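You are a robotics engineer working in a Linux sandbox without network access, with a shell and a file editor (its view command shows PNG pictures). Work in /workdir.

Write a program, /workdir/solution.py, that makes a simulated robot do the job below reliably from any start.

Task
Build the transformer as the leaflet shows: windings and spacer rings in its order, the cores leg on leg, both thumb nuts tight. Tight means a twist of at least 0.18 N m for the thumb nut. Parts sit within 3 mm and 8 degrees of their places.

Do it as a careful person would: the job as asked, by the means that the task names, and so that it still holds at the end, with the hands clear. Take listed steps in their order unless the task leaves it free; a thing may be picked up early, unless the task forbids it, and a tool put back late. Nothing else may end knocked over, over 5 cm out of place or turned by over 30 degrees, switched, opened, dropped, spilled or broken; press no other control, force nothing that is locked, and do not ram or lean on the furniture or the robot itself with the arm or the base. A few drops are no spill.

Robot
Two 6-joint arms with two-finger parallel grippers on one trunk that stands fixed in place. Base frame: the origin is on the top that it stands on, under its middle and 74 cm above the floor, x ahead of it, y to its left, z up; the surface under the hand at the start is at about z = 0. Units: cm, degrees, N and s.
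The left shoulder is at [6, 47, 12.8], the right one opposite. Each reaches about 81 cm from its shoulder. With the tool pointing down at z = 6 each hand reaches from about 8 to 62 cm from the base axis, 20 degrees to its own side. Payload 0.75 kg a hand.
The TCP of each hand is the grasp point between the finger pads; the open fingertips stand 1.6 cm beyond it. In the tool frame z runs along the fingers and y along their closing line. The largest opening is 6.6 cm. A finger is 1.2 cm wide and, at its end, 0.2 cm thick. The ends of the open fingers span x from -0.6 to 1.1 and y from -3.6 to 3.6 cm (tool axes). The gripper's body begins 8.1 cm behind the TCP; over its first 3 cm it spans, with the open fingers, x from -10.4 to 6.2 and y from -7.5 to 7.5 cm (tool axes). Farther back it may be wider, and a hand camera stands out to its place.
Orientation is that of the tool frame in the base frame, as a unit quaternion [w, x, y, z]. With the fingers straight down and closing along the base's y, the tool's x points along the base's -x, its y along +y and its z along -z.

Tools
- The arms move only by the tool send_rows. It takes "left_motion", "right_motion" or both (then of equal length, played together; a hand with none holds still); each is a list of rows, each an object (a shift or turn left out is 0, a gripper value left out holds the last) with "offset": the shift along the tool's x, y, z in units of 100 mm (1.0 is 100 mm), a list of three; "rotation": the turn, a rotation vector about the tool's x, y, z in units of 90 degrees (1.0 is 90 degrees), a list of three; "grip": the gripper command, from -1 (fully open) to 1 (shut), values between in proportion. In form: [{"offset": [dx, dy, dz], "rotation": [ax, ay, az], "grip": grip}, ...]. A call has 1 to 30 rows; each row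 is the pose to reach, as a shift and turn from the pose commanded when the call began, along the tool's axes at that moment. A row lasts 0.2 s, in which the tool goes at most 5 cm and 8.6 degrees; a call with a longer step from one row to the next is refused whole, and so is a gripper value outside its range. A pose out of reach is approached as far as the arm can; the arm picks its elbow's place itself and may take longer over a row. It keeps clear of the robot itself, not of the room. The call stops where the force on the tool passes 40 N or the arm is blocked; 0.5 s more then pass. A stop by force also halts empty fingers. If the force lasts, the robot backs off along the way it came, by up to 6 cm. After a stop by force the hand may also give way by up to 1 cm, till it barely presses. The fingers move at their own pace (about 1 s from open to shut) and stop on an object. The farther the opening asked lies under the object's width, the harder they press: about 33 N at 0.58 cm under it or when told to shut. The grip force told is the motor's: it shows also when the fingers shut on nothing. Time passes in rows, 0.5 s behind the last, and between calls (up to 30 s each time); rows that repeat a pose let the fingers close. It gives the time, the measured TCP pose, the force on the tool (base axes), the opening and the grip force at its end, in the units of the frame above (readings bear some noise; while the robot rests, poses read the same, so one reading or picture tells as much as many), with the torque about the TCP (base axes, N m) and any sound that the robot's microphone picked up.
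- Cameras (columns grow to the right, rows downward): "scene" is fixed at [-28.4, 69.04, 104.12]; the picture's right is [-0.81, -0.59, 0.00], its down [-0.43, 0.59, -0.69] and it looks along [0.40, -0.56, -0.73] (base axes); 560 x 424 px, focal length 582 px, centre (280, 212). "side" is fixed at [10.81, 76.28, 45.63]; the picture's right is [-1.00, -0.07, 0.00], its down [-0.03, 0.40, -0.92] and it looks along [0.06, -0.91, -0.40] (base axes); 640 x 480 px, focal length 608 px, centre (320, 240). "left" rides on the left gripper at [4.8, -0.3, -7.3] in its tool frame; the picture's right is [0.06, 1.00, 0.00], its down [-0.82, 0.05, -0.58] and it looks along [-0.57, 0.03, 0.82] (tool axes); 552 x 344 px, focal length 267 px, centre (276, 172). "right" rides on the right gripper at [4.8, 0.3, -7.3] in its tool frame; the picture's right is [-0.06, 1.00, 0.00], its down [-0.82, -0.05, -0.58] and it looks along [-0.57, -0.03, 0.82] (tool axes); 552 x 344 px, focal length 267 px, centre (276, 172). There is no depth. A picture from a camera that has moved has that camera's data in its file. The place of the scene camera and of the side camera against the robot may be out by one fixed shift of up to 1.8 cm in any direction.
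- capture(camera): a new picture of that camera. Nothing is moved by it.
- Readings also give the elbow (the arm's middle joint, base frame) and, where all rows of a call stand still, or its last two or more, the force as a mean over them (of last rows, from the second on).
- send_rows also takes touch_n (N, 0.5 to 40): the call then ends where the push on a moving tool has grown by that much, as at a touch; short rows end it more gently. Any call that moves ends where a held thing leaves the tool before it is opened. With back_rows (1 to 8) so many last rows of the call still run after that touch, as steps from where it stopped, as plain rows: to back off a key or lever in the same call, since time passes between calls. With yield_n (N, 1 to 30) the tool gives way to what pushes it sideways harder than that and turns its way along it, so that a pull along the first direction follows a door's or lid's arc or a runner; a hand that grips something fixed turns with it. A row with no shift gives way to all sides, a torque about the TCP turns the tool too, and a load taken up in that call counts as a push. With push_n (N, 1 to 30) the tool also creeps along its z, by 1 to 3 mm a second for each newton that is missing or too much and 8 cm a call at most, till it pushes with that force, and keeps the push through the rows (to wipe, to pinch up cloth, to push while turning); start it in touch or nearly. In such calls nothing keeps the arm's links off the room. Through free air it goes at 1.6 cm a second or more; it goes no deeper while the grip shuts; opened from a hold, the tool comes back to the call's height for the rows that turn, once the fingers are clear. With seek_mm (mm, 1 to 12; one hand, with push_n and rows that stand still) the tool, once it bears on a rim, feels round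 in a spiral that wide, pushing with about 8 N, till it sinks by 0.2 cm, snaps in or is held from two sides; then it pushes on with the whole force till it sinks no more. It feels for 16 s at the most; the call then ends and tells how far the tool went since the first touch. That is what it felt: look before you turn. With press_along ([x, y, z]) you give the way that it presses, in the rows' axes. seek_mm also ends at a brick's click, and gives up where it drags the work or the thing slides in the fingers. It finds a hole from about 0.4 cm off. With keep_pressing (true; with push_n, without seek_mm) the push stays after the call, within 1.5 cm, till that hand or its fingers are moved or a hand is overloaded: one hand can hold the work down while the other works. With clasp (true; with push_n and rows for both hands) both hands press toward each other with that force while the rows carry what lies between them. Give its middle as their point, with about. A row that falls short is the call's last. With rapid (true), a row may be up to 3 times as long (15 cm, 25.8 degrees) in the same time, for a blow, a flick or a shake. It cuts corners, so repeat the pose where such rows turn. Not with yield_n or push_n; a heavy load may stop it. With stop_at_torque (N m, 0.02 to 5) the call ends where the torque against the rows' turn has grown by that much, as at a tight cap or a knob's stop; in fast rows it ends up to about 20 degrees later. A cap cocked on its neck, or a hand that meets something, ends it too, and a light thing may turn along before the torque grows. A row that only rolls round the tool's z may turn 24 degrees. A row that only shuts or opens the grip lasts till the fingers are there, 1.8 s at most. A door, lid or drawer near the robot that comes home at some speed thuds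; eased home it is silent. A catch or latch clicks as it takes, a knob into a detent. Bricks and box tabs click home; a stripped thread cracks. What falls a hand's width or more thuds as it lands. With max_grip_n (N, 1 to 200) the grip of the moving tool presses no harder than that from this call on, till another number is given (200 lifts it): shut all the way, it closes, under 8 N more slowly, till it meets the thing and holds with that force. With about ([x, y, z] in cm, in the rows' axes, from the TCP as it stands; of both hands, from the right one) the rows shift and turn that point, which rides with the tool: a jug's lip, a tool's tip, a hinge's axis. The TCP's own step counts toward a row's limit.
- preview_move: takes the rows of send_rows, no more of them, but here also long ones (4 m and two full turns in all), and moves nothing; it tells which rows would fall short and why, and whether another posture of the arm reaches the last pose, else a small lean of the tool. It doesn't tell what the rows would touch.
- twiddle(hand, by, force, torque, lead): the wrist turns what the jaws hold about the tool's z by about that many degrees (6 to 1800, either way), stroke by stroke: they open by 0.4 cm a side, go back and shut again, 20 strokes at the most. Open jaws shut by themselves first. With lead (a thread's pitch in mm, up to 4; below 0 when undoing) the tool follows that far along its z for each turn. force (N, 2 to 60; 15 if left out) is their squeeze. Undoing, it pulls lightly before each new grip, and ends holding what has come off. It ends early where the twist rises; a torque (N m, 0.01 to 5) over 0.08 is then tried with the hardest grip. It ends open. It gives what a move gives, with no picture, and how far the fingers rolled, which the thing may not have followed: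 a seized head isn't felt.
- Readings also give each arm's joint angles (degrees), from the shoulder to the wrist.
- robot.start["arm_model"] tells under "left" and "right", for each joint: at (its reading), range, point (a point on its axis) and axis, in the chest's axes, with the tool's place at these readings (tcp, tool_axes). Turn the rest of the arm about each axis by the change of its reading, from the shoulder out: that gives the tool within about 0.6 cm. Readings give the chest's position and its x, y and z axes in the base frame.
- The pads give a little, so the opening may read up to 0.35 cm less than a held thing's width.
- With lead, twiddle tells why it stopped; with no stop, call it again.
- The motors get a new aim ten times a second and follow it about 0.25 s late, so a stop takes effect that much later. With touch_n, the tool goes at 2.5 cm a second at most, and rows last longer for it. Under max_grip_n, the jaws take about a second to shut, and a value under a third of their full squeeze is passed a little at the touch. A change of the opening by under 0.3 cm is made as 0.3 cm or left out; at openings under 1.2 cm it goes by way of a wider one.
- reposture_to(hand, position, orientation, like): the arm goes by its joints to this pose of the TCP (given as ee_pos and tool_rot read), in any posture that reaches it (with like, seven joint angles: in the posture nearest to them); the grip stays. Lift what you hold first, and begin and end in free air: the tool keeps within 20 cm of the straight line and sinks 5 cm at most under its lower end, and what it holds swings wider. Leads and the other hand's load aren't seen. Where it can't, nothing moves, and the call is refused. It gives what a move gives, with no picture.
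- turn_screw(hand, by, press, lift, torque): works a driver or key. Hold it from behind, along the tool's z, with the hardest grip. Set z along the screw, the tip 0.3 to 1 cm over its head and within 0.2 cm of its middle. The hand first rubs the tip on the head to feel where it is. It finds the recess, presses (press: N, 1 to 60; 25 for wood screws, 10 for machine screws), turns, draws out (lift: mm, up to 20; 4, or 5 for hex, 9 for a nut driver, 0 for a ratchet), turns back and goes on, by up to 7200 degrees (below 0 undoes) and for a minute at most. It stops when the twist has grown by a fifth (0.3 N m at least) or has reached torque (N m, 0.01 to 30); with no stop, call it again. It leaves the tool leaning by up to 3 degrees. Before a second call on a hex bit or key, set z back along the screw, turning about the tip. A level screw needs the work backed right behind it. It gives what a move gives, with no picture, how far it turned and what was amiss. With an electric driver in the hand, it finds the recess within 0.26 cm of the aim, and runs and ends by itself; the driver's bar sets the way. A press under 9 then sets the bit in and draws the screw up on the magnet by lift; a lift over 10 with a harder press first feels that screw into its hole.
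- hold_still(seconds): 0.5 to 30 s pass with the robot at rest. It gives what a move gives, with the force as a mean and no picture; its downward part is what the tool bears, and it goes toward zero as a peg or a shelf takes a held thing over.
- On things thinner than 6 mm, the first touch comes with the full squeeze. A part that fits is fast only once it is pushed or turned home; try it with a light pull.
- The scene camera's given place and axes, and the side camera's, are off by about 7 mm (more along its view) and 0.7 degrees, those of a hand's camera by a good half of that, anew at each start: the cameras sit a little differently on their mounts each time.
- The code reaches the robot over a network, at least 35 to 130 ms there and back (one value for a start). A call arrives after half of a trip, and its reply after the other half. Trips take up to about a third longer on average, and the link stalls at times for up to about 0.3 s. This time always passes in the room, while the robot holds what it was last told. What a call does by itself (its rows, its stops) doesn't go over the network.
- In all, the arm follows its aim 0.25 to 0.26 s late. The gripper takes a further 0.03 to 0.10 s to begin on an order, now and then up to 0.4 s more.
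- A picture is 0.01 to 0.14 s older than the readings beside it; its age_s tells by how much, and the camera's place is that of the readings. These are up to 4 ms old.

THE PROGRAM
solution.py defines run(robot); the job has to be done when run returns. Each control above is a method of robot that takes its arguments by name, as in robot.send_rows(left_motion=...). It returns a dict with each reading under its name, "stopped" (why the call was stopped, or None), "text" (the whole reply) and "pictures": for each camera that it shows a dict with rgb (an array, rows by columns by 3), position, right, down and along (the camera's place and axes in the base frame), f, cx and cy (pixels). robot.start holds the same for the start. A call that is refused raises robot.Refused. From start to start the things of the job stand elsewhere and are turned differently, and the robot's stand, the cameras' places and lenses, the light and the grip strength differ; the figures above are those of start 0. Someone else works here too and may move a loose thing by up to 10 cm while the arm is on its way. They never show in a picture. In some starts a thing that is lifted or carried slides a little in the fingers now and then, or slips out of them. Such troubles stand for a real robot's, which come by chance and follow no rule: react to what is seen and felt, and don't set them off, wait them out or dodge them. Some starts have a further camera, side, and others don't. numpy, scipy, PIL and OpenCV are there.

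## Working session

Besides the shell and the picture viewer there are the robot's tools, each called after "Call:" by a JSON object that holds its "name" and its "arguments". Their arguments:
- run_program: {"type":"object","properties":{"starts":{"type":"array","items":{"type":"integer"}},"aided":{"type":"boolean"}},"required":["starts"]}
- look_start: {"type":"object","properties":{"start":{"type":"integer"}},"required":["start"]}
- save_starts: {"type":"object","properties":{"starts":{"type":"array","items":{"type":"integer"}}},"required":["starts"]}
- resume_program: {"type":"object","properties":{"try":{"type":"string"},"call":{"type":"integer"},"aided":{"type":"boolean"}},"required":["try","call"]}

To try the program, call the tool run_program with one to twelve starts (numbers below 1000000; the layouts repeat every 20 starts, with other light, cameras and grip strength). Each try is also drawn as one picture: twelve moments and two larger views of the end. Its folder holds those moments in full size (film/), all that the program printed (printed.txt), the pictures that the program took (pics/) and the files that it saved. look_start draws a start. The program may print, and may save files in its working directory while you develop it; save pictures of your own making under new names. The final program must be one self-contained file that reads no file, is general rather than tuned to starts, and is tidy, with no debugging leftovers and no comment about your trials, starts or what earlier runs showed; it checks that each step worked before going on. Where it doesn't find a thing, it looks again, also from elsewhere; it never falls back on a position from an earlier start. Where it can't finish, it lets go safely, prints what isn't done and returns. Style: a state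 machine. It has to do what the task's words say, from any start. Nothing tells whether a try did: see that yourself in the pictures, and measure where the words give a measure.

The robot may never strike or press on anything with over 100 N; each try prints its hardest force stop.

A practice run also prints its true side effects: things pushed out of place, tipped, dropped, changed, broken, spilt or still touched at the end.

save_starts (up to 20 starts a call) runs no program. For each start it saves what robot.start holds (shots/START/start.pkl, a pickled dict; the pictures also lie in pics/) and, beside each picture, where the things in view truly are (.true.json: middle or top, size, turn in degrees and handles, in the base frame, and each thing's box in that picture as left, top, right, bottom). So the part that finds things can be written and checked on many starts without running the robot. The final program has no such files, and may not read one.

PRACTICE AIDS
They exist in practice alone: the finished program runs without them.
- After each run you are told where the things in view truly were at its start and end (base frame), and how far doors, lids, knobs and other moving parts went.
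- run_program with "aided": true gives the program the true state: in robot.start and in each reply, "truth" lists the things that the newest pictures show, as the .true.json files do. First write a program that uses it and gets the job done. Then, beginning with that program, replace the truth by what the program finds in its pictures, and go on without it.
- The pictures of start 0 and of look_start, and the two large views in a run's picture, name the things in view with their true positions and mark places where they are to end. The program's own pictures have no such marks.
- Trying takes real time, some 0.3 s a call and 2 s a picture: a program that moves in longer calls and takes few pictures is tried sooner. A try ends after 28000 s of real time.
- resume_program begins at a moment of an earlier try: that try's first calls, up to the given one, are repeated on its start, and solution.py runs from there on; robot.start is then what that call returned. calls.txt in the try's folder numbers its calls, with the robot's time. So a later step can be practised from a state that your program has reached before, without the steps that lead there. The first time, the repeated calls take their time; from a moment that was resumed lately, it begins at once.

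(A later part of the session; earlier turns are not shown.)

Call:
{"name": "run_program", "arguments": {"starts": [122,126,127,134,138,139,140,144,145,151,156,173]}}

```text
start 122: the program ran to its end; ended at 1243 s after 686 calls; force stops 0; side effects: none; picture: runs/036_start122/film.png
truly, at the start (base frame, cm): transformer base middle [23.3, -2.5, 4.4], turned -84.0 degrees; ferrite core middle [37.3, 6.6, 1.6], turned 121.0 degrees; ferrite core middle [14.8, 12.7, 1.6], turned -81.0 degrees; coil former middle [30.0, 29.6, 2.2], turned 74.0 degrees; copper winding middle [1.9, 9.9, 0.7], turned 45.0 degrees; spacer ring middle [23.1, -21.4, 1.6], turned -62.0 degrees; taped winding middle [25.5, 16.4, 0.6], turned 176.0 degrees; spacer ring middle [26.5, -27.7, 1.6], turned -62.0 degrees; red winding middle [29.4, -18.0, 1.8], turned -62.0 degrees; clamp bar middle [12.6, -2.1, 0.5], turned -70.0 degrees; thumb nut middle [14.1, -37.4, 0.7], turned 90.0 degrees; thumb nut middle [34.4, -4.6, 0.7], turned 0.0 degrees; transformer leaflet middle [52.2, 10.6, 13.3], turned -93.0 degrees; yellow fuse middle [29.9, 39.0, 2.6], turned -90.0 degrees; control card middle [34.3, 39.0, 3.2], turned -90.0 degrees; orange fuse middle [25.9, 39.0, 2.6], turned -90.0 degrees
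truly, at the end (base frame, cm): transformer base middle [22.8, -2.1, 4.4], turned -92.0 degrees; ferrite core middle [22.8, -2.1, 2.4], turned 88.0 degrees; ferrite core middle [22.8, -2.2, 5.5], turned -92.0 degrees; coil former middle [22.8, -2.1, 3.9], turned 14.0 degrees; copper winding middle [22.8, -2.2, 2.6], turned -81.0 degrees; spacer ring middle [22.8, -2.1, 4.9], turned -3.0 degrees; taped winding middle [22.8, -2.1, 4.2], turned 144.0 degrees; spacer ring middle [22.7, -2.1, 3.4], turned -3.0 degrees; red winding middle [22.8, -2.1, 5.5], turned 1.0 degrees; clamp bar middle [22.7, -2.1, 7.5], turned -92.0 degrees; thumb nut middle [22.6, -7.1, 8.6], turned -156.0 degrees; thumb nut middle [22.9, 2.9, 8.6], turned -22.0 degrees; driver card middle [34.3, 45.4, 3.2], turned -90.0 degrees; orange fuse middle [25.9, 39.0, 2.6], turned -90.0 degrees; kitting block middle [27.8, 42.2, 1.4], turned -90.0 degrees; short terminal block middle [21.5, 39.0, 2.4], turned -90.0 degrees
Setback: the fingers missed the upper core
A thumb nut is tight: 0.29 N m.
A thumb nut is tight: 0.28 N m.
The transformer is built.

start 126: the program ran to its end; ended at 1000 s after 570 calls; force stops 0; side effects: none; picture: runs/036_start126/film.png
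truly, at the start (base frame, cm): transformer base middle [28.0, 5.9, 4.4], turned -160.0 degrees; ferrite core middle [44.8, 33.9, 1.6], turned 162.0 degrees; ferrite core middle [23.8, 18.4, 1.6], turned -61.0 degrees; coil former middle [16.4, 26.5, 2.2], turned -147.0 degrees; copper winding middle [34.0, 26.5, 0.7], turned -102.0 degrees; spacer ring middle [28.5, -12.8, 1.6], turned -98.0 degrees; taped winding middle [35.3, 19.1, 0.6], turned -21.0 degrees; spacer ring middle [27.6, -20.0, 1.6], turned -98.0 degrees; red winding middle [35.7, -13.8, 1.8], turned -98.0 degrees; clamp bar middle [8.5, 12.6, 0.5], turned -67.0 degrees; thumb nut middle [49.6, -20.2, 0.7], turned 53.0 degrees; thumb nut middle [12.8, -4.2, 0.7], turned 150.0 degrees; orange fuse middle [25.9, 44.0, 2.6], turned -90.0 degrees; yellow fuse middle [29.9, 44.0, 2.6], turned -90.0 degrees; control card middle [34.3, 44.0, 3.2], turned -90.0 degrees; short terminal block middle [21.5, 44.0, 2.4], turned -90.0 degrees
truly, at the end (base frame, cm): transformer base middle [27.8, 6.0, 4.4], turned -162.0 degrees; ferrite core middle [27.9, 5.9, 2.4], turned -162.0 degrees; ferrite core middle [27.9, 5.9, 5.5], turned 18.0 degrees; coil former middle [27.9, 6.0, 3.9], turned -71.0 degrees; copper winding middle [27.9, 5.9, 2.6], turned -51.0 degrees; spacer ring middle [27.9, 5.9, 4.9], turned 107.0 degrees; taped winding middle [27.9, 6.0, 4.2], turned 56.0 degrees; spacer ring middle [27.9, 5.9, 3.4], turned -72.0 degrees; red winding middle [27.9, 5.9, 5.5], turned -72.0 degrees; clamp bar middle [27.9, 5.9, 7.5], turned 18.0 degrees; thumb nut middle [23.1, 4.4, 8.6], turned -112.0 degrees; thumb nut middle [32.6, 7.5, 8.6], turned 162.0 degrees; yellow fuse middle [29.9, 44.0, 2.6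], turned -90.0 degrees; control card middle [34.3, 44.0, 3.2], turned -90.0 degrees; orange fuse middle [25.9, 44.0, 2.6], turned -90.0 degrees; orange fuse middle [29.9, 50.4, 2.6], turned -90.0 degrees
A thumb nut is tight: 0.28 N m.
A thumb nut is tight: 0.29 N m.
The transformer is built.

start 127: the program ran to its end; ended at 1045 s after 606 calls; force stops 0; side effects: none; picture: runs/036_start127/film.png
truly, at the start (base frame, cm): transformer base middle [23.4, -1.1, 4.4], turned 63.0 degrees; ferrite core middle [34.2, 13.0, 1.6], turned -154.0 degrees; ferrite core middle [18.5, 15.8, 1.6], turned -128.0 degrees; coil former middle [43.1, 11.8, 2.2], turned -10.0 degrees; copper winding middle [47.7, 1.1, 0.7], turned 130.0 degrees; spacer ring middle [36.2, -13.9, 1.6], turned -93.0 degrees; taped winding middle [35.2, 6.5, 0.6], turned 79.0 degrees; spacer ring middle [35.9, -21.1, 1.6], turned -93.0 degrees; red winding middle [43.4, -14.2, 1.8], turned -93.0 degrees; clamp bar middle [24.8, -21.5, 0.5], turned -71.0 degrees; thumb nut middle [39.9, -5.5, 0.7], turned 154.0 degrees; thumb nut middle [51.8, -20.8, 0.7], turned -47.0 degrees; ribbed parts rest middle [39.7, -17.6, 0.7], turned -93.0 degrees; orange fuse middle [35.9, 39.0, 2.6], turned -90.0 degrees; short terminal block middle [31.5, 39.0, 2.4], turned -90.0 degrees; yellow fuse middle [39.9, 39.0, 2.6], turned -90.0 degrees
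truly, at the end (base frame, cm): transformer base middle [23.7, -0.7, 4.4], turned 62.0 degrees; ferrite core middle [23.7, -0.6, 2.4], turned 62.0 degrees; ferrite core middle [23.7, -0.7, 5.5], turned -117.0 degrees; coil former middle [23.7, -0.7, 3.9], turned -85.0 degrees; copper winding middle [23.7, -0.7, 2.6], turned -162.0 degrees; spacer ring middle [23.7, -0.8, 4.9], turned -28.0 degrees; taped winding middle [23.8, -0.7, 4.2], turned 22.0 degrees; spacer ring middle [23.7, -0.7, 3.4], turned -26.0 degrees; red winding middle [23.7, -0.8, 5.5], turned -27.0 degrees; clamp bar middle [23.8, -0.6, 7.5], turned -118.0 degrees; thumb nut middle [21.4, -5.1, 8.6], turned 135.0 degrees; thumb nut middle [26.0, 3.8, 8.6], turned -38.0 degrees; orange fuse middle [35.9, 39.0, 2.6], turned -90.0 degrees; orange fuse middle [35.9, 45.4, 2.6], turned -90.0 degrees; yellow fuse middle [39.9, 39.0, 2.6], turned -90.0 degrees; short terminal block middle [31.5, 39.0, 2.4], turned -90.0 degrees
Setback: the fingers missed the thumb nut
A thumb nut is tight: 0.29 N m.
A thumb nut is tight: 0.27 N m.
The transformer is built.

start 134: the program ran to its end; ended at 1128 s after 644 calls; force stops 0; side effects: none; picture: runs/036_start134/film.png
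truly, at the start (base frame, cm): 
truly, at the end (base frame, cm): transformer base middle [29.4, 0.1, 4.4], turned 126.0 degrees; ferrite core middle [29.4, 0.1, 2.4], turned -54.0 degrees; ferrite core middle [29.4, 0.0, 5.5], turned -54.0 degrees; coil former middle [29.4, 0.0, 3.9], turned 29.0 degrees; copper winding middle [29.5, 0.1, 2.6], turned 164.0 degrees; spacer ring middle [29.4, -0.1, 4.9], turned 33.0 degrees; taped winding middle [29.4, 0.1, 4.2], turned 129.0 degrees; spacer ring middle [29.4, 0.0, 3.4], turned 38.0 degrees; red winding middle [29.5, 0.0, 5.5], turned -146.0 degrees; clamp bar middle [29.4, 0.2, 7.5], turned -54.0 degrees; thumb nut middle [26.5, 4.2, 8.6], turned -49.0 degrees; thumb nut middle [32.3, -4.0, 8.6], turned 74.0 degrees; yellow fuse middle [29.9, 34.0, 2.6], turned -90.0 degrees; control card middle [34.3, 34.0, 3.2], turned -90.0 degrees; orange fuse middle [25.9, 40.4, 2.6], turned -90.0 degrees; orange fuse middle [25.9, 34.0, 2.6], turned -90.0 degrees
Setback: the fingers missed the lower core
A thumb nut is tight: 0.28 N m.
A thumb nut is tight: 0.28 N m.
The transformer is built.

start 138: the program ran to its end; ended at 1074 s after 639 calls; force stops 0; side effects: none; picture: runs/036_start138/film.png
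truly, at the start (base frame, cm): 
truly, at the end (base frame, cm): transformer base middle [32.9, -0.8, 4.4], turned -10.0 degrees; ferrite core middle [32.9, -0.9, 2.4], turned 170.0 degrees; ferrite core middle [32.9, -0.9, 5.5], turned -9.0 degrees; coil former middle [32.9, -0.9, 3.9], turned 50.0 degrees; copper winding middle [33.0, -0.9, 2.6], turned 84.0 degrees; spacer ring middle [32.9, -1.0, 4.9], turned -100.0 degrees; taped winding middle [32.9, -1.0, 4.2], turned -44.0 degrees; spacer ring middle [32.9, -0.9, 3.4], turned -104.0 degrees; red winding middle [32.9, -1.0, 5.5], turned 81.0 degrees; clamp bar middle [32.9, -0.9, 7.5], turned 170.0 degrees; thumb nut middle [37.8, -1.7, 8.6], turned -102.0 degrees; thumb nut middle [28.0, 0.0, 8.6], turned 125.0 degrees; control card middle [39.3, 44.0, 3.2], turned -90.0 degrees; short terminal block middle [26.5, 44.0, 2.4], turned -90.0 degrees; orange fuse middle [34.8, 50.4, 2.6], turned -90.0 degrees; orange fuse middle [30.8, 50.4, 2.6], turned -90.0 degrees
Setback: the base is not where it was
A thumb nut is tight: 0.29 N m.
A thumb nut is tight: 0.26 N m.
The transformer is built.

start 139: the program ran to its end; ended at 982 s after 584 calls; force stops 0; side effects: none; picture: runs/036_start139/film.png
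truly, at the start (base frame, cm): transformer base middle [23.0, 0.3, 4.4], turned 26.0 degrees; ferrite core middle [46.0, -3.8, 1.6], turned -84.0 degrees; ferrite core middle [39.1, 20.0, 1.6], turned -101.0 degrees; coil former middle [15.6, 15.9, 2.2], turned -176.0 degrees; copper winding middle [37.9, 12.2, 0.7], turned 134.0 degrees; spacer ring middle [43.8, -17.7, 1.6], turned -85.0 degrees; taped winding middle [10.0, 4.3, 0.6], turned -102.0 degrees; spacer ring middle [44.4, -24.9, 1.6], turned -85.0 degrees; red winding middle [51.0, -17.1, 1.8], turned -85.0 degrees; clamp bar middle [16.0, -14.0, 0.5], turned 20.0 degrees; thumb nut middle [29.3, -11.1, 0.7], turned -18.0 degrees; thumb nut middle [34.1, -26.5, 0.7], turned -60.0 degrees; ribbed parts rest middle [47.7, -21.0, 0.7], turned -85.0 degrees; transformer leaflet middle [61.8, 9.4, 13.3], turned -85.0 degrees; orange fuse middle [35.9, 39.0, 2.6], turned -90.0 degrees; short terminal block middle [31.5, 39.0, 2.4], turned -90.0 degrees
truly, at the end (base frame, cm): transformer base middle [23.0, 0.3, 4.4], turned 23.0 degrees; ferrite core middle [23.0, 0.3, 2.4], turned -157.0 degrees; ferrite core middle [23.0, 0.3, 5.5], turned -157.0 degrees; coil former middle [23.0, 0.3, 3.9], turned 100.0 degrees; copper winding middle [22.9, 0.3, 2.6], turned 43.0 degrees; spacer ring middle [23.0, 0.3, 4.9], turned -65.0 degrees; taped winding middle [23.1, 0.3, 4.2], turned -140.0 degrees; spacer ring middle [23.0, 0.3, 3.4], turned -65.0 degrees; red winding middle [23.0, 0.3, 5.5], turned -64.0 degrees; clamp bar middle [23.0, 0.3, 7.5], turned 23.0 degrees; thumb nut middle [27.6, 2.2, 8.6], turned -6.0 degrees; thumb nut middle [18.4, -1.7, 8.6], turned -34.0 degrees; short terminal block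 middle [31.5, 39.0, 2.4], turned -90.0 degrees; control card middle [44.3, 39.0, 3.2], turned -90.0 degrees; kitting block middle [37.8, 42.2, 1.4], turned -90.0 degrees; ribbed parts rest middle [47.7, -21.0, 0.7], turned -85.0 degrees
A thumb nut is tight: 0.28 N m.
A thumb nut is tight: 0.29 N m.
The transformer is built.

start 140: the program ran to its end; ended at 1117 s after 623 calls; force stops 0; side effects: none; picture: runs/036_start140/film.png
truly, at the start (base frame, cm): 
truly, at the end (base frame, cm): transformer base middle [29.9, 2.5, 4.4], turned -78.0 degrees; ferrite core middle [29.9, 2.6, 2.4], turned 102.0 degrees; ferrite core middle [29.9, 2.6, 5.5], turned 102.0 degrees; coil former middle [29.9, 2.6, 3.9], turned -100.0 degrees; copper winding middle [29.9, 2.6, 2.6], turned 24.0 degrees; spacer ring middle [29.9, 2.6, 4.9], turned -151.0 degrees; taped winding middle [29.9, 2.6, 4.2], turned 64.0 degrees; spacer ring middle [29.9, 2.6, 3.4], turned 12.0 degrees; red winding middle [29.9, 2.6, 5.5], turned -168.0 degrees; clamp bar middle [29.9, 2.5, 7.5], turned 102.0 degrees; thumb nut middle [28.9, 7.4, 8.6], turned 159.0 degrees; thumb nut middle [30.9, -2.3, 8.6], turned -84.0 degrees; kitting block middle [32.8, 47.2, 1.4], turned -90.0 degrees; ribbed parts rest middle [36.3, -13.5, 0.7], turned -90.0 degrees; transformer leaflet middle [55.7, -4.7, 13.3], turned -88.0 degrees
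Setback: the upper core is not where it was
A thumb nut is tight: 0.24 N m.
A thumb nut is tight: 0.27 N m.
The transformer is built.

start 144: the program ran to its end; ended at 1090 s after 598 calls; force stops 0; side effects: none; picture: runs/036_start144/film.png
truly, at the start (base frame, cm): 
truly, at the end (base frame, cm): transformer base middle [15.8, 3.1, 4.4], turned 18.0 degrees; ferrite core middle [15.9, 3.1, 2.4], turned 18.0 degrees; ferrite core middle [15.9, 3.1, 5.5], turned -161.0 degrees; coil former middle [15.9, 3.1, 3.9], turned -85.0 degrees; copper winding middle [15.9, 3.1, 2.6], turned 85.0 degrees; spacer ring middle [15.9, 3.2, 4.9], turned -73.0 degrees; taped winding middle [15.9, 3.2, 4.2], turned 80.0 degrees; spacer ring middle [15.9, 3.1, 3.4], turned -72.0 degrees; red winding middle [15.9, 3.1, 5.5], turned 112.0 degrees; clamp bar middle [15.9, 3.1, 7.5], turned -162.0 degrees; thumb nut middle [11.1, 1.5, 8.6], turned -126.0 degrees; thumb nut middle [20.6, 4.7, 8.6], turned 23.0 degrees; yellow fuse middle [29.9, 44.0, 2.6], turned -90.0 degrees; control card middle [34.3, 44.0, 3.2], turned -90.0 degrees; orange fuse middle [25.9, 44.0, 2.6], turned -90.0 degrees; orange fuse middle [29.8, 50.4, 2.6], turned -90.0 degrees
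Setback: the fingers missed the lower core
A thumb nut is tight: 0.28 N m.
A thumb nut is tight: 0.29 N m.
The transformer is built.

start 145: the program ran to its end; ended at 1102 s after 634 calls; force stops 0; side effects: none; picture: runs/036_start145/film.png
truly, at the start (base frame, cm): 
truly, at the end (base frame, cm): transformer base middle [35.5, -10.2, 4.4], turned -118.0 degrees; ferrite core middle [35.5, -10.2, 2.4], turned 62.0 degrees; ferrite core middle [35.5, -10.3, 5.5], turned -118.0 degrees; coil former middle [35.5, -10.3, 3.9], turned -14.0 degrees; copper winding middle [35.5, -10.3, 2.6], turned 15.0 degrees; spacer ring middle [35.5, -10.3, 4.9], turned -28.0 degrees; taped winding middle [35.5, -10.3, 4.2], turned -165.0 degrees; spacer ring middle [35.5, -10.3, 3.4], turned -29.0 degrees; red winding middle [35.4, -10.3, 5.5], turned -26.0 degrees; clamp bar middle [35.5, -10.2, 7.5], turned -118.0 degrees; thumb nut middle [33.1, -14.6, 8.6], turned -60.0 degrees; thumb nut middle [37.8, -5.8, 8.6], turned 85.0 degrees; orange fuse middle [34.9, 35.4, 2.6], turned -90.0 degrees; orange fuse middle [30.9, 35.4, 2.6], turned -90.0 degrees; driver card middle [39.3, 35.4, 3.2], turned -90.0 degrees; long terminal block middle [26.5, 35.4, 2.4], turned -90.0 degrees
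Setback: the fingers missed the lower core
A thumb nut is tight: 0.26 N m.
A thumb nut is tight: 0.25 N m.
The transformer is built.

start 151: the program ran to its end; ended at 1066 s after 606 calls; force stops 0; side effects: none; picture: runs/036_start151/film.png
truly, at the start (base frame, cm): 
truly, at the end (base frame, cm): transformer base middle [6.4, 23.4, 4.4], turned -89.0 degrees; ferrite core middle [6.4, 23.4, 2.4], turned -89.0 degrees; ferrite core middle [6.5, 23.4, 5.5], turned -89.0 degrees; coil former middle [6.5, 23.4, 3.9], turned -164.0 degrees; copper winding middle [6.5, 23.5, 2.6], turned -17.0 degrees; spacer ring middle [6.5, 23.4, 3.4], turned -171.0 degrees; taped winding middle [6.5, 23.4, 4.2], turned 22.0 degrees; spacer ring middle [6.5, 23.3, 4.9], turned 18.0 degrees; red winding middle [6.5, 23.5, 5.5], turned -104.0 degrees; clamp bar middle [6.4, 23.3, 7.5], turned -88.0 degrees; thumb nut middle [6.5, 18.4, 8.6], turned -5.0 degrees; thumb nut middle [6.2, 28.4, 8.6], turned 103.0 degrees; yellow fuse middle [34.9, 44.0, 2.6], turned -90.0 degrees; orange fuse middle [30.9, 44.0, 2.6], turned -90.0 degrees; control card middle [39.3, 44.0, 3.2], turned -90.0 degrees; short terminal block middle [26.5, 44.0, 2.4], turned -90.0 degrees
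Setback: the coil former is not where it was
A thumb nut is tight: 0.28 N m.
A thumb nut is tight: 0.29 N m.
The transformer is built.

start 156: the program ran to its end; ended at 947 s after 562 calls; force stops 0; side effects: none; picture: runs/036_start156/film.png
truly, at the start (base frame, cm): 
truly, at the end (base frame, cm): transformer base middle [32.3, -6.7, 4.4], turned 4.0 degrees; ferrite core middle [32.2, -6.7, 2.4], turned 4.0 degrees; ferrite core middle [32.2, -6.7, 5.5], turned -175.0 degrees; coil former middle [32.2, -6.7, 3.9], turned 109.0 degrees; copper winding middle [32.1, -6.7, 2.6], turned 19.0 degrees; spacer ring middle [32.3, -6.7, 4.9], turned -84.0 degrees; taped winding middle [32.3, -6.7, 4.2], turned 96.0 degrees; spacer ring middle [32.2, -6.8, 3.4], turned -77.0 degrees; red winding middle [32.3, -6.7, 5.5], turned -82.0 degrees; clamp bar middle [32.3, -6.6, 7.5], turned -176.0 degrees; thumb nut middle [27.3, -7.0, 8.6], turned -144.0 degrees; thumb nut middle [37.3, -6.3, 8.6], turned 63.0 degrees; orange fuse middle [34.9, 40.4, 2.6], turned -90.0 degrees; orange fuse middle [30.9, 40.4, 2.6], turned -90.0 degrees; yellow fuse middle [34.9, 34.0, 2.6], turned -90.0 degrees; driver card middle [39.3, 40.4, 3.2], turned -90.0 degrees
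A thumb nut is tight: 0.23 N m.
A thumb nut is tight: 0.23 N m.
The transformer is built.

start 173: the program ran to its end; ended at 1218 s after 669 calls; force stops 0; side effects: none; picture: runs/036_start173/film.png
truly, at the start (base frame, cm): 
truly, at the end (base frame, cm): transformer base middle [37.2, -4.2, 4.4], turned -8.0 degrees; ferrite core middle [37.2, -4.2, 2.4], turned 171.0 degrees; ferrite core middle [37.2, -4.2, 5.5], turned 171.0 degrees; coil former middle [37.2, -4.2, 3.9], turned -23.0 degrees; copper winding middle [37.2, -4.2, 2.6], turned -1.0 degrees; spacer ring middle [37.2, -4.2, 4.9], turned -101.0 degrees; taped winding middle [37.1, -4.2, 4.2], turned -144.0 degrees; spacer ring middle [37.2, -4.2, 3.4], turned -84.0 degrees; red winding middle [37.2, -4.2, 5.5], turned -97.0 degrees; clamp bar middle [37.2, -4.1, 7.5], turned 171.0 degrees; thumb nut middle [32.3, -3.5, 8.6], turned 144.0 degrees; thumb nut middle [42.2, -4.9, 8.6], turned 144.0 degrees; orange fuse middle [35.9, 40.4, 2.6], turned -90.0 degrees; orange fuse middle [39.9, 40.4, 2.6], turned -90.0 degrees; orange fuse middle [35.9, 34.0, 2.6], turned -90.0 degrees; long terminal block middle [31.5, 40.4, 2.4], turned -90.0 degrees
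Setback: the lower core is not where it was
Setback: the right arm was stopped on its way
The red winding is no longer in the fingers.
A thumb nut is tight: 0.28 N m.
A thumb nut is tight: 0.26 N m.
The transformer is built.
```

```bash
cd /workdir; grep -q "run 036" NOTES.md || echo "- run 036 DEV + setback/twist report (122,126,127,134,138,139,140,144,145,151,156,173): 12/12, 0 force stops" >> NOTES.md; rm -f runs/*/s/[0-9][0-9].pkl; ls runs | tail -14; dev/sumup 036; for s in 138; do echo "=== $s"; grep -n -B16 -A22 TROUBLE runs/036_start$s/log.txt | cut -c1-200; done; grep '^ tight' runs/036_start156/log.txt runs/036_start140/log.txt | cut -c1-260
```

```text
035_start136
035_start153
036_start122
036_start126
036_start127
036_start134
036_start138
036_start139
036_start140
036_start144
036_start145
036_start151
036_start156
036_start173
=== 036_start122 base [23.38 -2.61] tight 0.29 0.28 
db(lower core) db(lower core) db(lower core) db(lower core) insp(copper winding) [TROUBLE the fingers missed the upper core ] insp(upper core) db(upper core) insp(thumb nut) insp(thumb nut) 
=== 036_start126 base [27.97  5.6 ] tight 0.28 0.29 

=== 036_start127 base [23.01 -1.12] tight 0.29 0.27 
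db(coil former) [TROUBLE the fingers missed the thumb nut ] insp(thumb nut) 
=== 036_start134 base [30.11 -0.01] tight 0.28 0.28 
[TROUBLE the fingers missed the lower core ] insp(lower core) 
=== 036_start138 base [32.98 -0.96] tight 0.29 0.00 0.26 
db(coil former) [TROUBLE the base is not where it was ] insp(thumb nut) 
=== 036_start139 base [22.78  0.39] tight 0.28 0.29 
db(clamp bar) db(clamp bar) 
=== 036_start140 base [30.17  2.29] tight 0.24 0.27 
insp(spacer ring) insp(upper core) [TROUBLE the upper core is not where it was ] insp(upper core) 
=== 036_start144 base [15.74  3.99] tight 0.28 0.29 
[TROUBLE the fingers missed the lower core ] insp(lower core) insp(spacer ring) 
=== 036_start145 base [ 35.62 -10.41] tight 0.26 0.25 
[TROUBLE the fingers missed the lower core ] insp(lower core) insp(copper winding) 
=== 036_start151 base [ 6.82 23.12] tight 0.28 0.29 
insp(coil former) [TROUBLE the coil former is not where it was ] insp(coil former) 
=== 036_start156 base [32.01 -6.4 ] tight 0.23 0.23 

=== 036_start173 base [39.75 -1.27] tight 0.28 0.26 
insp(lower core) [TROUBLE the lower core is not where it was ] insp(lower core) [TROUBLE the right arm was stopped on its way ] insp(red winding) 
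=== 138
445-   s [ 0.06 -0.23 -0.22  0.73 -0.01  0.  ] [-0.19  0.    0.4   0.    0.   -0.16]
446-   s [ 0.19  0.04  0.1   1.49 -0.47  0.21] [ 0.    0.    0.   -0.33 -0.41 -0.55]
447-   s [ 0.06 -0.04  0.16  1.25 -0.09 -0.53] [ 0.   -0.17  0.   -0.17  0.    0.37]
448-   s [ 0.08  0.07 -0.16  1.35 -0.04 -0.  ] [ 0.    0.    0.    0.   -0.29  0.  ]
449-   s [ 0.04  0.09 -0.17  1.31  0.07 -0.01] [ 0.    0.16  0.    0.   -0.31  0.  ]
450-[434] turn
451-   ! right astray stopped in row 21 (right hand): the torque grew by the amount asked; the commanded pose is now the measured one []
452- turned 79 True -0.12 2.43
453-[436] regrip
454- nut 0.97 [0.04 0.02 0.1 ] [-0.04 -0.02 -0.03] 0.21 1.6
455-   s [-0.01  0.15  0.2   1.6  -0.09  0.01] [ 0.    0.   -0.35  0.27  0.    0.  ]
456-   s [ 0.05 -0.01 -0.    1.08 -0.25 -1.18] [ 0.    0.    0.   -0.12  0.    1.08]
457-[441] tighten
458- tight 0.29 [0.06 0.09 0.17 0.14 0.22 0.22 0.2  0.26 0.25 0.25 0.24 0.28 0.3  0.33 0.3  0.36] 32.9 2.43
459-[459] check
460- base 0.63 238 [ 0.06  0.02 -0.01  0.39 -0.22 -0.95]
461:TROUBLE the base is not where it was 
462-[462] recover
463-[463] seek_base
464- base 0.94 425 [ 0.04 -0.32  0.01 -0.33  0.05 -3.56]
465-[466] inspect
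466- base 0.70 130 [-0.04 -0.03  0.06  1.01 -0.67 -0.32]
467- base 0.80 118 [ 0.04  0.05  0.03 -0.41  0.08  0.18]
468- base 0.86 357 [-0.02 -0.03  0.02 -0.58  0.07 -0.23]
469- level? 0.98 0.99 4
470- lies 0.98 [38.4  -1.9   8.57] tilt 0 low 7.92 False
471-[472] choose
472-PLAN thumb nut left cost 2.1 pitch 0 tilt 0 True 4.7 [ 5.9  -8.05  0.65] [28.43 -0.88  7.98] 0
473-[472] approach
474- close 0.95 0.95 [-0.46  0.   -0.1  -0.16 -0.07 -1.2 ]
475-[476] pick
476-   s [ 0.08  0.11 -0.48 -0.14 -0.   -0.07] [ 0.    0.    0.93 -0.2  -0.92  0.  ]
477-   s [ 0.02 -0.13  0.22 -0.36  0.02 -0.17] [ 0.    0.   -0.35  0.    0.   -0.2 ]
478-   s [ 0.01  0.25 -0.23  0.36  0.08  0.  ] [0.   0.   0.48 0.   0.   0.  ]
479-   s [-0.02  0.13 -0.1   0.04  0.17 -0.22] [ 0.    0.    0.    0.    0.32 -0.22]
480-   s [-0.01 -0.23 -0.03 -0.74  0.01 -0.01] [ 0.    0.    0.    0.   -0.62  0.  ]
481- pick [-0.    0.04  0.11] width 2.49 force 22.0 -0.4
482- held 0.99 45 [-0.13  0.02  0.24  0.23 -1.03 -0.  ]
483-[485] carry
runs/036_start156/log.txt: tight 0.23 [0.12 0.2  0.23 0.18 0.2  0.28 0.26 0.27 0.23] 23.0 2.44
runs/036_start156/log.txt: tight 0.23 [0.11 0.15 0.16 0.18 0.2  0.2  0.23 0.25 0.23 0.27 0.26 0.24 0.3  0.28 0.08] 22.8 2.44
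runs/036_start140/log.txt: tight 0.24 [0.18 0.19 0.18 0.19 0.22 0.27 0.25 0.2  0.32 0.26 0.26 0.25] 24.9 2.46
runs/036_start140/log.txt: tight 0.27 [0.12 0.15 0.15 0.22 0.26 0.25 0.26 0.26 0.28 0.27 0.31 0.32 0.29 0.28 0.26] 25.2 2.48
```

```bash
cd /workdir && awk '/PLAN lower core/{p=1} /PLAN coil former/{p=0} p' runs/036_start122/log.txt | grep -v '^   s ' | cut -c1-160; grep '^errors' runs/036_start122/log.txt | cut -c1-260
```

```text
PLAN lower core left cost 2.4 pitch -10 tilt 0 True 4.4 [37.42  6.42  1.54] [23.38 -2.61  0.8 ] 0
[55] approach
 close 0.84 0.99 [ 0.04  0.12 -0.03 -0.02 -0.15 -0.31]
[58] pick
 pick [-0.04  0.08  0.07] width 2.07 force 21.6 0.2
 held 0.99 82 [ 0.06 -0.01  0.04 -0.61 -0.01  0.01]
[66] carry
 held 0.98 82 [-0.   -0.    0.   -0.09 -0.02  0.04]
 base 0.96 98 [-0.04  0.07  0.02  0.04 -0.05 -0.24]
[69] aim
 held 0.69 81 [-0.14  0.12 -0.14 -0.64  1.    0.95]
 base 0.95 97 [-0.1   0.04  0.02  0.03 -0.54  0.1 ]
 drift [-0.1   0.04  0.01]
 both [0.03 0.11 0.46] 0.5
 settled [-0.01 -0.01 -0.    0.23 -0.52 -0.2 ] hover 0.42
[73] enter
   dip more 0.5316376955182707 2.4
 dipped 3.8 0.16
 held 0.72 83 [ 0.03 -0.03 -0.04 -0.31  0.52  0.54]
 base 0.94 95 [ 0.11 -0.03  0.03  0.06  0.25 -0.08]
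 drift [ 0.12 -0.03  0.01]
 both [-0.2   0.02  0.08] 1.1
 felt [-0.01  0.07  0.11]
[76] draw_back
[77] aim
 held 0.68 83 [-0.01 -0.01  0.01  0.06  0.19  0.24]
 base 0.91 102 [-0.01 -0.01  0.03  0.02  0.04 -0.06]
 drift [-0.01 -0.01 -0.  ]
 both [-0.13  0.11  0.64] 0.7
 settled [-0.02 -0.   -0.    0.2   0.03 -0.4 ] hover 0.68
[82] enter
   dip more 0.35009461156885124 2.4
 dipped 4.6 -0.02
 held 0.73 81 [ 0.04  0.01 -0.1  -0.17  0.49  0.55]
 base 0.94 100 [-0.02  0.01  0.02 -0.05 -0.06  0.04]
 drift [-0.02  0.01 -0.01]
 both [-0.02  0.02 -0.11] 0.1
[85] draw_back
[86] aim
 held 0.74 79 [ 0.   -0.02  0.01 -0.2   0.74  0.37]
 base 0.94 93 [ 0.06  0.01  0.02  0.06  0.09 -0.03]
 drift [0.06 0.01 0.  ]
 both [-0.63  0.05  0.84] 0.5
 settled [-0.05  0.01 -0.   -0.93 -0.02 -0.46] hover 0.96
[95] enter
   dip more 0.21830475432701868 1.5
 dipped 4.1 -0.14
 held 0.72 78 [-0.06  0.01  0.01 -0.02  1.22  0.31]
 base 0.92 99 [-0.08 -0.01  0.02  0.02  0.06  0.09]
 drift [-0.08 -0.01  0.  ]
 both [ 0.02  0.01 -0.13] 2.2
[98] draw_back
[99] aim
 held 0.76 78 [ 0.03  0.   -0.02 -0.05 -0.28 -0.16]
 base 0.90 99 [ 0.08  0.03  0.05  0.01  0.15 -0.06]
 drift [0.08 0.03 0.03]
 both [-0.18  0.05  0.25] 0.7
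 settled [ 0.01  0.02 -0.    0.18 -0.13 -0.35] hover 0.26
[106] enter
   dip more 0.18545462895409837 2.6
 dipped 3.4 -0.15
 held 0.73 78 [-0.   -0.03 -0.03 -0.47  0.81  0.7 ]
 base 0.92 103 [-0.04 -0.02  0.02  0.03 -0.04 -0.05]
 drift [-0.04 -0.02 -0.03]
 both [ 0.08  0.01 -0.14] 0.8
[109] draw_back
[110] aim
 held 0.73 77 [ 0.04 -0.   -0.02  0.17  0.17  0.18]
 base 0.94 105 [-0.06 -0.03  0.02 -0.02 -0.2   0.01]
 drift [-0.06 -0.03 -0.  ]
 both [-0.25  0.09  0.39] 0.9
 settled [ 0.03  0.02 -0.    0.1  -0.03 -0.26] hover 0.44
[114] enter
   dip more 0.16581722078594674 1.3
   dip more 0.16581722078594674 1.4
   dip more 0.14530166453227644 3.4
 dipped 4.5 -0.20
 held 0.70 79 [-0.07  0.06 -0.01 -0.26 -0.18 -0.69]
 base 0.92 104 [ 0.03  0.03  0.01  0.06 -0.05  0.04]
 drift [ 0.03  0.03 -0.01]
 both [ 0.03  0.03 -0.21] 0.1
[119] lower
   dip more 0.1938127544089996 2.5
   dip more 0.21453833933756705 4.6
   dip more 0.21453833933756705 6.2
 lowered [-0.02  0.04 -0.2  -0.05 -0.19  0.72] 7.9
[124] check
 base 0.97 239 [ 0.06 -0.07  0.03  0.02  0.03  0.21]
 check lower core 0.96 92 col 1.00 [ 0.01  0.02  0.02  0.3  -0.08  0.29]
[127] choose
errors [array([-0.14, -0.25,  0.47,  0.93, -1.03, -0.57,  0.01,  0.02, -0.01,  0.01, -0.07,  0.11,  0.03]), array([ 0.15,  0.26, -0.47, -1.07,  1.09,  2.74, -0.01, -0.02,  0.  , -0.01, -0.02, -0.17, -0.05])] base [23.38 -2.61] 95.89264766512133
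```

```bash
cd /workdir && awk '/PLAN spacer ring/{n++; p=1} /PLAN taped|PLAN red/{p=0} p' runs/034_start101/log.txt | grep -E 'PLAN|both|dipped|felt|settled|draw_back|lower' | cut -c1-160; cat dev/show.py
```

```text
PLAN spacer ring right cost 0.1 pitch 0 tilt 0 True 6.4 [ 33.62 -32.11   1.6 ] [29.8  -0.21  3.17] 0
 both [-0.07 -0.14  0.68] 1.1
 settled [-0.01  0.   -0.   -0.1   0.13  0.31] hover 0.67
 dipped 3.3 0.03
 both [ 0.02 -0.05  0.  ] 1.1
 felt [ 0. -0.  0.]
[151] draw_back
 both [-0.09 -0.01  0.78] 1.4
 settled [-0.01  0.02 -0.   -0.81 -0.67  0.31] hover 0.82
 dipped 7.3 0.02
 both [ 0.02 -0.05  0.  ] 0.3
 felt [ 0.   -0.    0.01]
[162] draw_back
 both [-0.12 -0.04  0.53] 1.5
 settled [ 0.    0.02 -0.   -0.51 -0.87  0.  ] hover 0.67
 dipped -0.5 -0.60
 both [ 0.01  0.13 -0.66] 2.2
[173] lower
 lowered [-0.07 -0.03 -0.09  0.01 -0.03 -0.02] 1.8
PLAN spacer ring right cost 0.1 pitch 0 tilt 0 True 6.4 [ 33.61 -24.89   1.6 ] [29.85 -0.23  4.67] 0
 both [ 0.03 -0.02  0.56] 1.2
 settled [ 0.05  0.04 -0.    0.36  1.04 -0.55] hover 0.62
 dipped 4.9 0.07
 both [-0.03  0.04 -0.02] 0.8
[233] draw_back
 both [-0.05 -0.09  0.62] 1.0
 settled [ 0.02 -0.01 -0.    0.13  0.59  0.09] hover 0.61
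 dipped -0.1 -0.58
 both [-0.07  0.05 -0.7 ] 1.3
[238] lower
 lowered [ 0.13  0.03  0.01  0.39 -1.69  0.  ] 0.9
# usage: show.py RUNDIR scale cols n1 n2 ...   (notes drawn)
exec(open('/workdir/dev/lib.py').read())
d=glob.glob('/workdir/runs/'+sys.argv[1]+'*')[0];ims=[]
for k in sys.argv[4:]:
    for f in sorted(glob.glob(f'{d}/n/{int(k):03d}_*' if k.isdigit() else f'{d}/n/*{k}*')):
        v,items,_=noted(f);sc=float(sys.argv[2]);im=draw(v,items,sc,False)[:int(260*sc),int(90*sc):int(462*sc)].copy()
        cv2.putText(im,os.path.basename(f)[:-4],(3,14),0,.5,(0,255,255),1);ims.append(im)
mont(ims,'/tmp/a.png',int(sys.argv[3]))
```

```bash
cd /workdir && export OMP_NUM_THREADS=1; ls runs/036_start122/n | head -12 | tr '\n' ' '; python3 dev/show.py 036_start122 1.8 2 3 5 7 11
```

```text
001_close.pkl 002_held.pkl 003_held.pkl 004_base.pkl 005_held.pkl 006_base.pkl 007_held.pkl 008_base.pkl 009_held.pkl 010_base.pkl 011_held.pkl 012_base.pkl 
```

View /tmp/a.png

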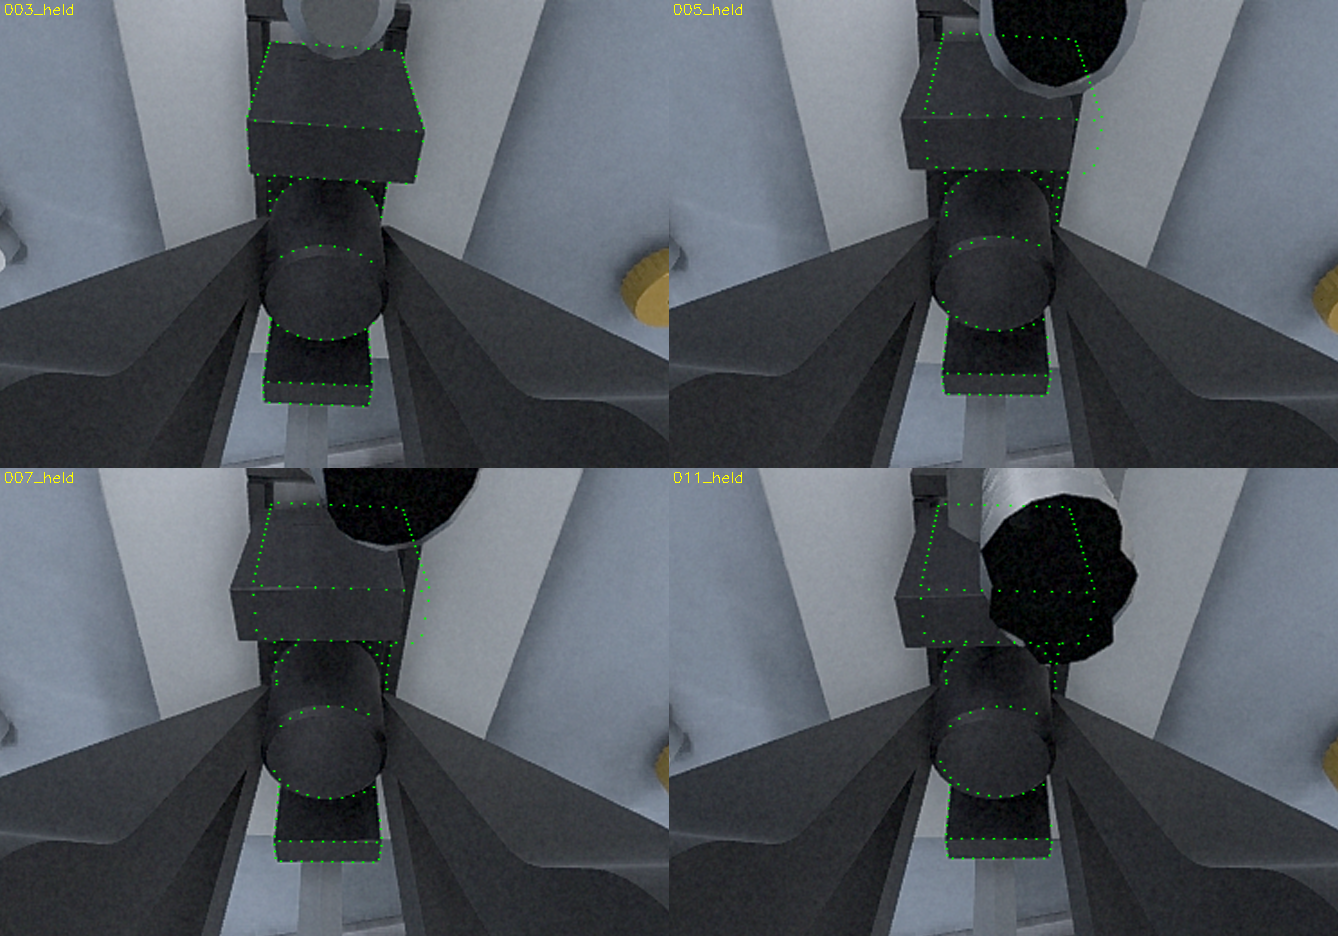

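```bash
cd /workdir && cat dev/lib.py | head -50; grep -n "def slide" -A32 src/d_eye.py; grep -n "def match" -A16 src/d_eye.py
```

```text
import glob,pickle,sys,json,os,time
sys.path.insert(0,'/workdir/dev')
for f in sorted(glob.glob('/workdir/src/*.py')): exec(compile(open(f).read(),f,'exec'))
from mont import mont
def say(*a): print(*a)
def truth(s):
    T={}
    for f in glob.glob(f'/workdir/shots/{s}/pics/*.true.json'):
        d=json.load(open(f));d=d if isinstance(d,list) else d.get('things',[])
        for t in d:
            T[(t['name'],tuple(t['centre']))]=t
    return list(T.values())
def survey(s):
    L=pickle.load(open(glob.glob(f'/workdir/runs/01[67]_start{s}/log.pkl')[0],'rb'))
    class Rb: start=L[0]
    arms={k:Arm(Rb,k) for k in('left','right')};V=[]
    for k,A in arms.items():
        W=[];M=[]
        for e in L[1:]:
            if e['side']==k: A.read(e['reply']);W.append(View(e['p'],A));M.append(inv(A.reading)@camera_pose(e['p']))
        A.mount=M[0]@twist(np.mean([untwist(inv(M[0])@m) for m in M],0));A.mount=find_mount(W)
        V+=[v.hide_fingers() for v in W]
    return list(arms.values()),V
def calibrated(s):
    f=f'/workdir/dev/cal{s}.pkl';arms,V=survey(s)
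    for a in arms: a.bench_colour=bench_colour([v for v in V if v.arm is a])
    if os.path.exists(f):
        E,B=pickle.load(open(f,'rb'))
        for a,e in zip(arms,E):a.errors=e
        return arms,V,B
    F=find_base(V);C=Calibration(arms);m=C.new_mark(levelled(seen_at(F[0])))
    for x in F: C.add(x.view,BASE,alike(BASE,x.fit,inv(x.view.camera)@C.marks[m]),m)
    C.solve(3,1e4);C.solve(4)
    pickle.dump(([a.errors for a in arms],C.marks[m]),open(f,'wb'));return arms,V,C.marks[m]
NAMES={'coil former':FORMER,'copper winding':COPPER,'taped winding':TAPED,'red winding':RED,'spacer ring':SPACER,'thumb nut':NUT,'clamp bar':BAR}
def true_parts(s):
    out=[]
    for t in truth(s):
        sh=(UPPER_CORE if t['tilt']>90 else LOWER_CORE) if t['name']=='ferrite core' else NAMES.get(t['name'])
        if sh: out.append((sh,pose(rot_z(t['yaw']*DEG),[*t['centre'][:2],1.4 if sh in(RED,SPACER) else 0])))
    return out

def noted(f):
    v,items,T=load(f);v.image=cv2.GaussianBlur(v.rgb.astype(np.float32),(0,0),.6);return v,items,T
def state(d,name,k=-1):
    fs=sorted(glob.glob(f'/workdir/runs/{d}*/s/*{name}*'),key=lambda f:int(re.findall(r'\d+',os.path.basename(f))[0]));return load(fs[k])[0]
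import re
def pic_view(f,arm,width=6.6):
    p=json.load(open(f[:-4]+'.json'));p['rgb']=cv2.imread(f)[:,:,::-1].copy()
    S=pickle.load(open('/workdir/shots/1/start.pkl','rb'))
193:    def slide(self, shape, starts, reach, others=()):
194-        """Slides a shape across the picture from each start to where its edges match; best matches first."""
195-        field, size, found = np.pad(self.grain, ((reach, reach), (reach, reach), (0, 0))), 2 * reach + 1, []
196-        for T in starts:
197-            edges, score = self.edges(shape, T, others), np.zeros((size, size))
198-            for (u, v), (a, b), weight in zip(np.rint(edges.pixels).astype(int), edges.normals, edges.weights):
199-                score += field[v:v + size, u:u + size] @ (weight * np.array([a * a - b * b, 2 * a * b], np.float32))
200-            if len(edges.points) >= 10:
201-                v, u = np.unravel_index(score.argmax(), score.shape)
202-                by = np.array([u - reach, v - reach, 0]) * apply(T, edges.points)[:, 2].mean() / self.f
203-                found.append((score.max() / (edges.weights.sum() + 10), shifted(T, by)))
204-        return [T for _, T in sorted(found, key=lambda item: -item[0])] or list(starts)
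205-
206-
207-def sample(image, pixels):
208-    return cv2.remap(image, pixels.astype(np.float32), None, cv2.INTER_LINEAR, borderMode=cv2.BORDER_REPLICATE)
209-
210-
211-def ramp(values, zero, one):
212-    return np.clip((values - zero) / (one - zero), 0, 1)
213-
214-
215-def grown(mask, by):
216-    disc = cv2.getStructuringElement(cv2.MORPH_ELLIPSE, (2 * abs(by) + 1,) * 2)
217-    return (cv2.dilate if by > 0 else cv2.erode)(mask.astype(np.uint8), disc)
218-
219-
220-def find_mount(views):
221-    """Finds where the camera really sits on the hand, from the outline of the open fingers."""
222-    view = copy.copy(views[0])
223-    view.image = np.median([v.image for v in views], axis=0)
224-    points, tangents = [], []
225-    for side in (-1, 1):
182:    def match(self, shape, T, others=()):
183-        """How well the picture's grain follows a shape's edges, for the direction of edge that it follows least."""
184-        _, pixels, normals, weights = self.edges(shape, T, others)
185-        if len(pixels) < 8:
186-            return 0.0
187-        a, b = normals.T
188-        along = (sample(self.grain, pixels[None])[0] * np.c_[a * a - b * b, 2 * a * b]).sum(1)
189-        angles = np.arange(8) * math.pi / 8
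190-        shares = weights * (np.c_[np.cos(angles), np.sin(angles)] @ normals.T) ** 4
191-        return float((shares @ along / (shares.sum(1) + 0.5)).min())
192-
193-    def slide(self, shape, starts, reach, others=()):
194-        """Slides a shape across the picture from each start to where its edges match; best matches first."""
195-        field, size, found = np.pad(self.grain, ((reach, reach), (reach, reach), (0, 0))), 2 * reach + 1, []
196-        for T in starts:
197-            edges, score = self.edges(shape, T, others), np.zeros((size, size))
198-            for (u, v), (a, b), weight in zip(np.rint(edges.pixels).astype(int), edges.normals, edges.weights):
```

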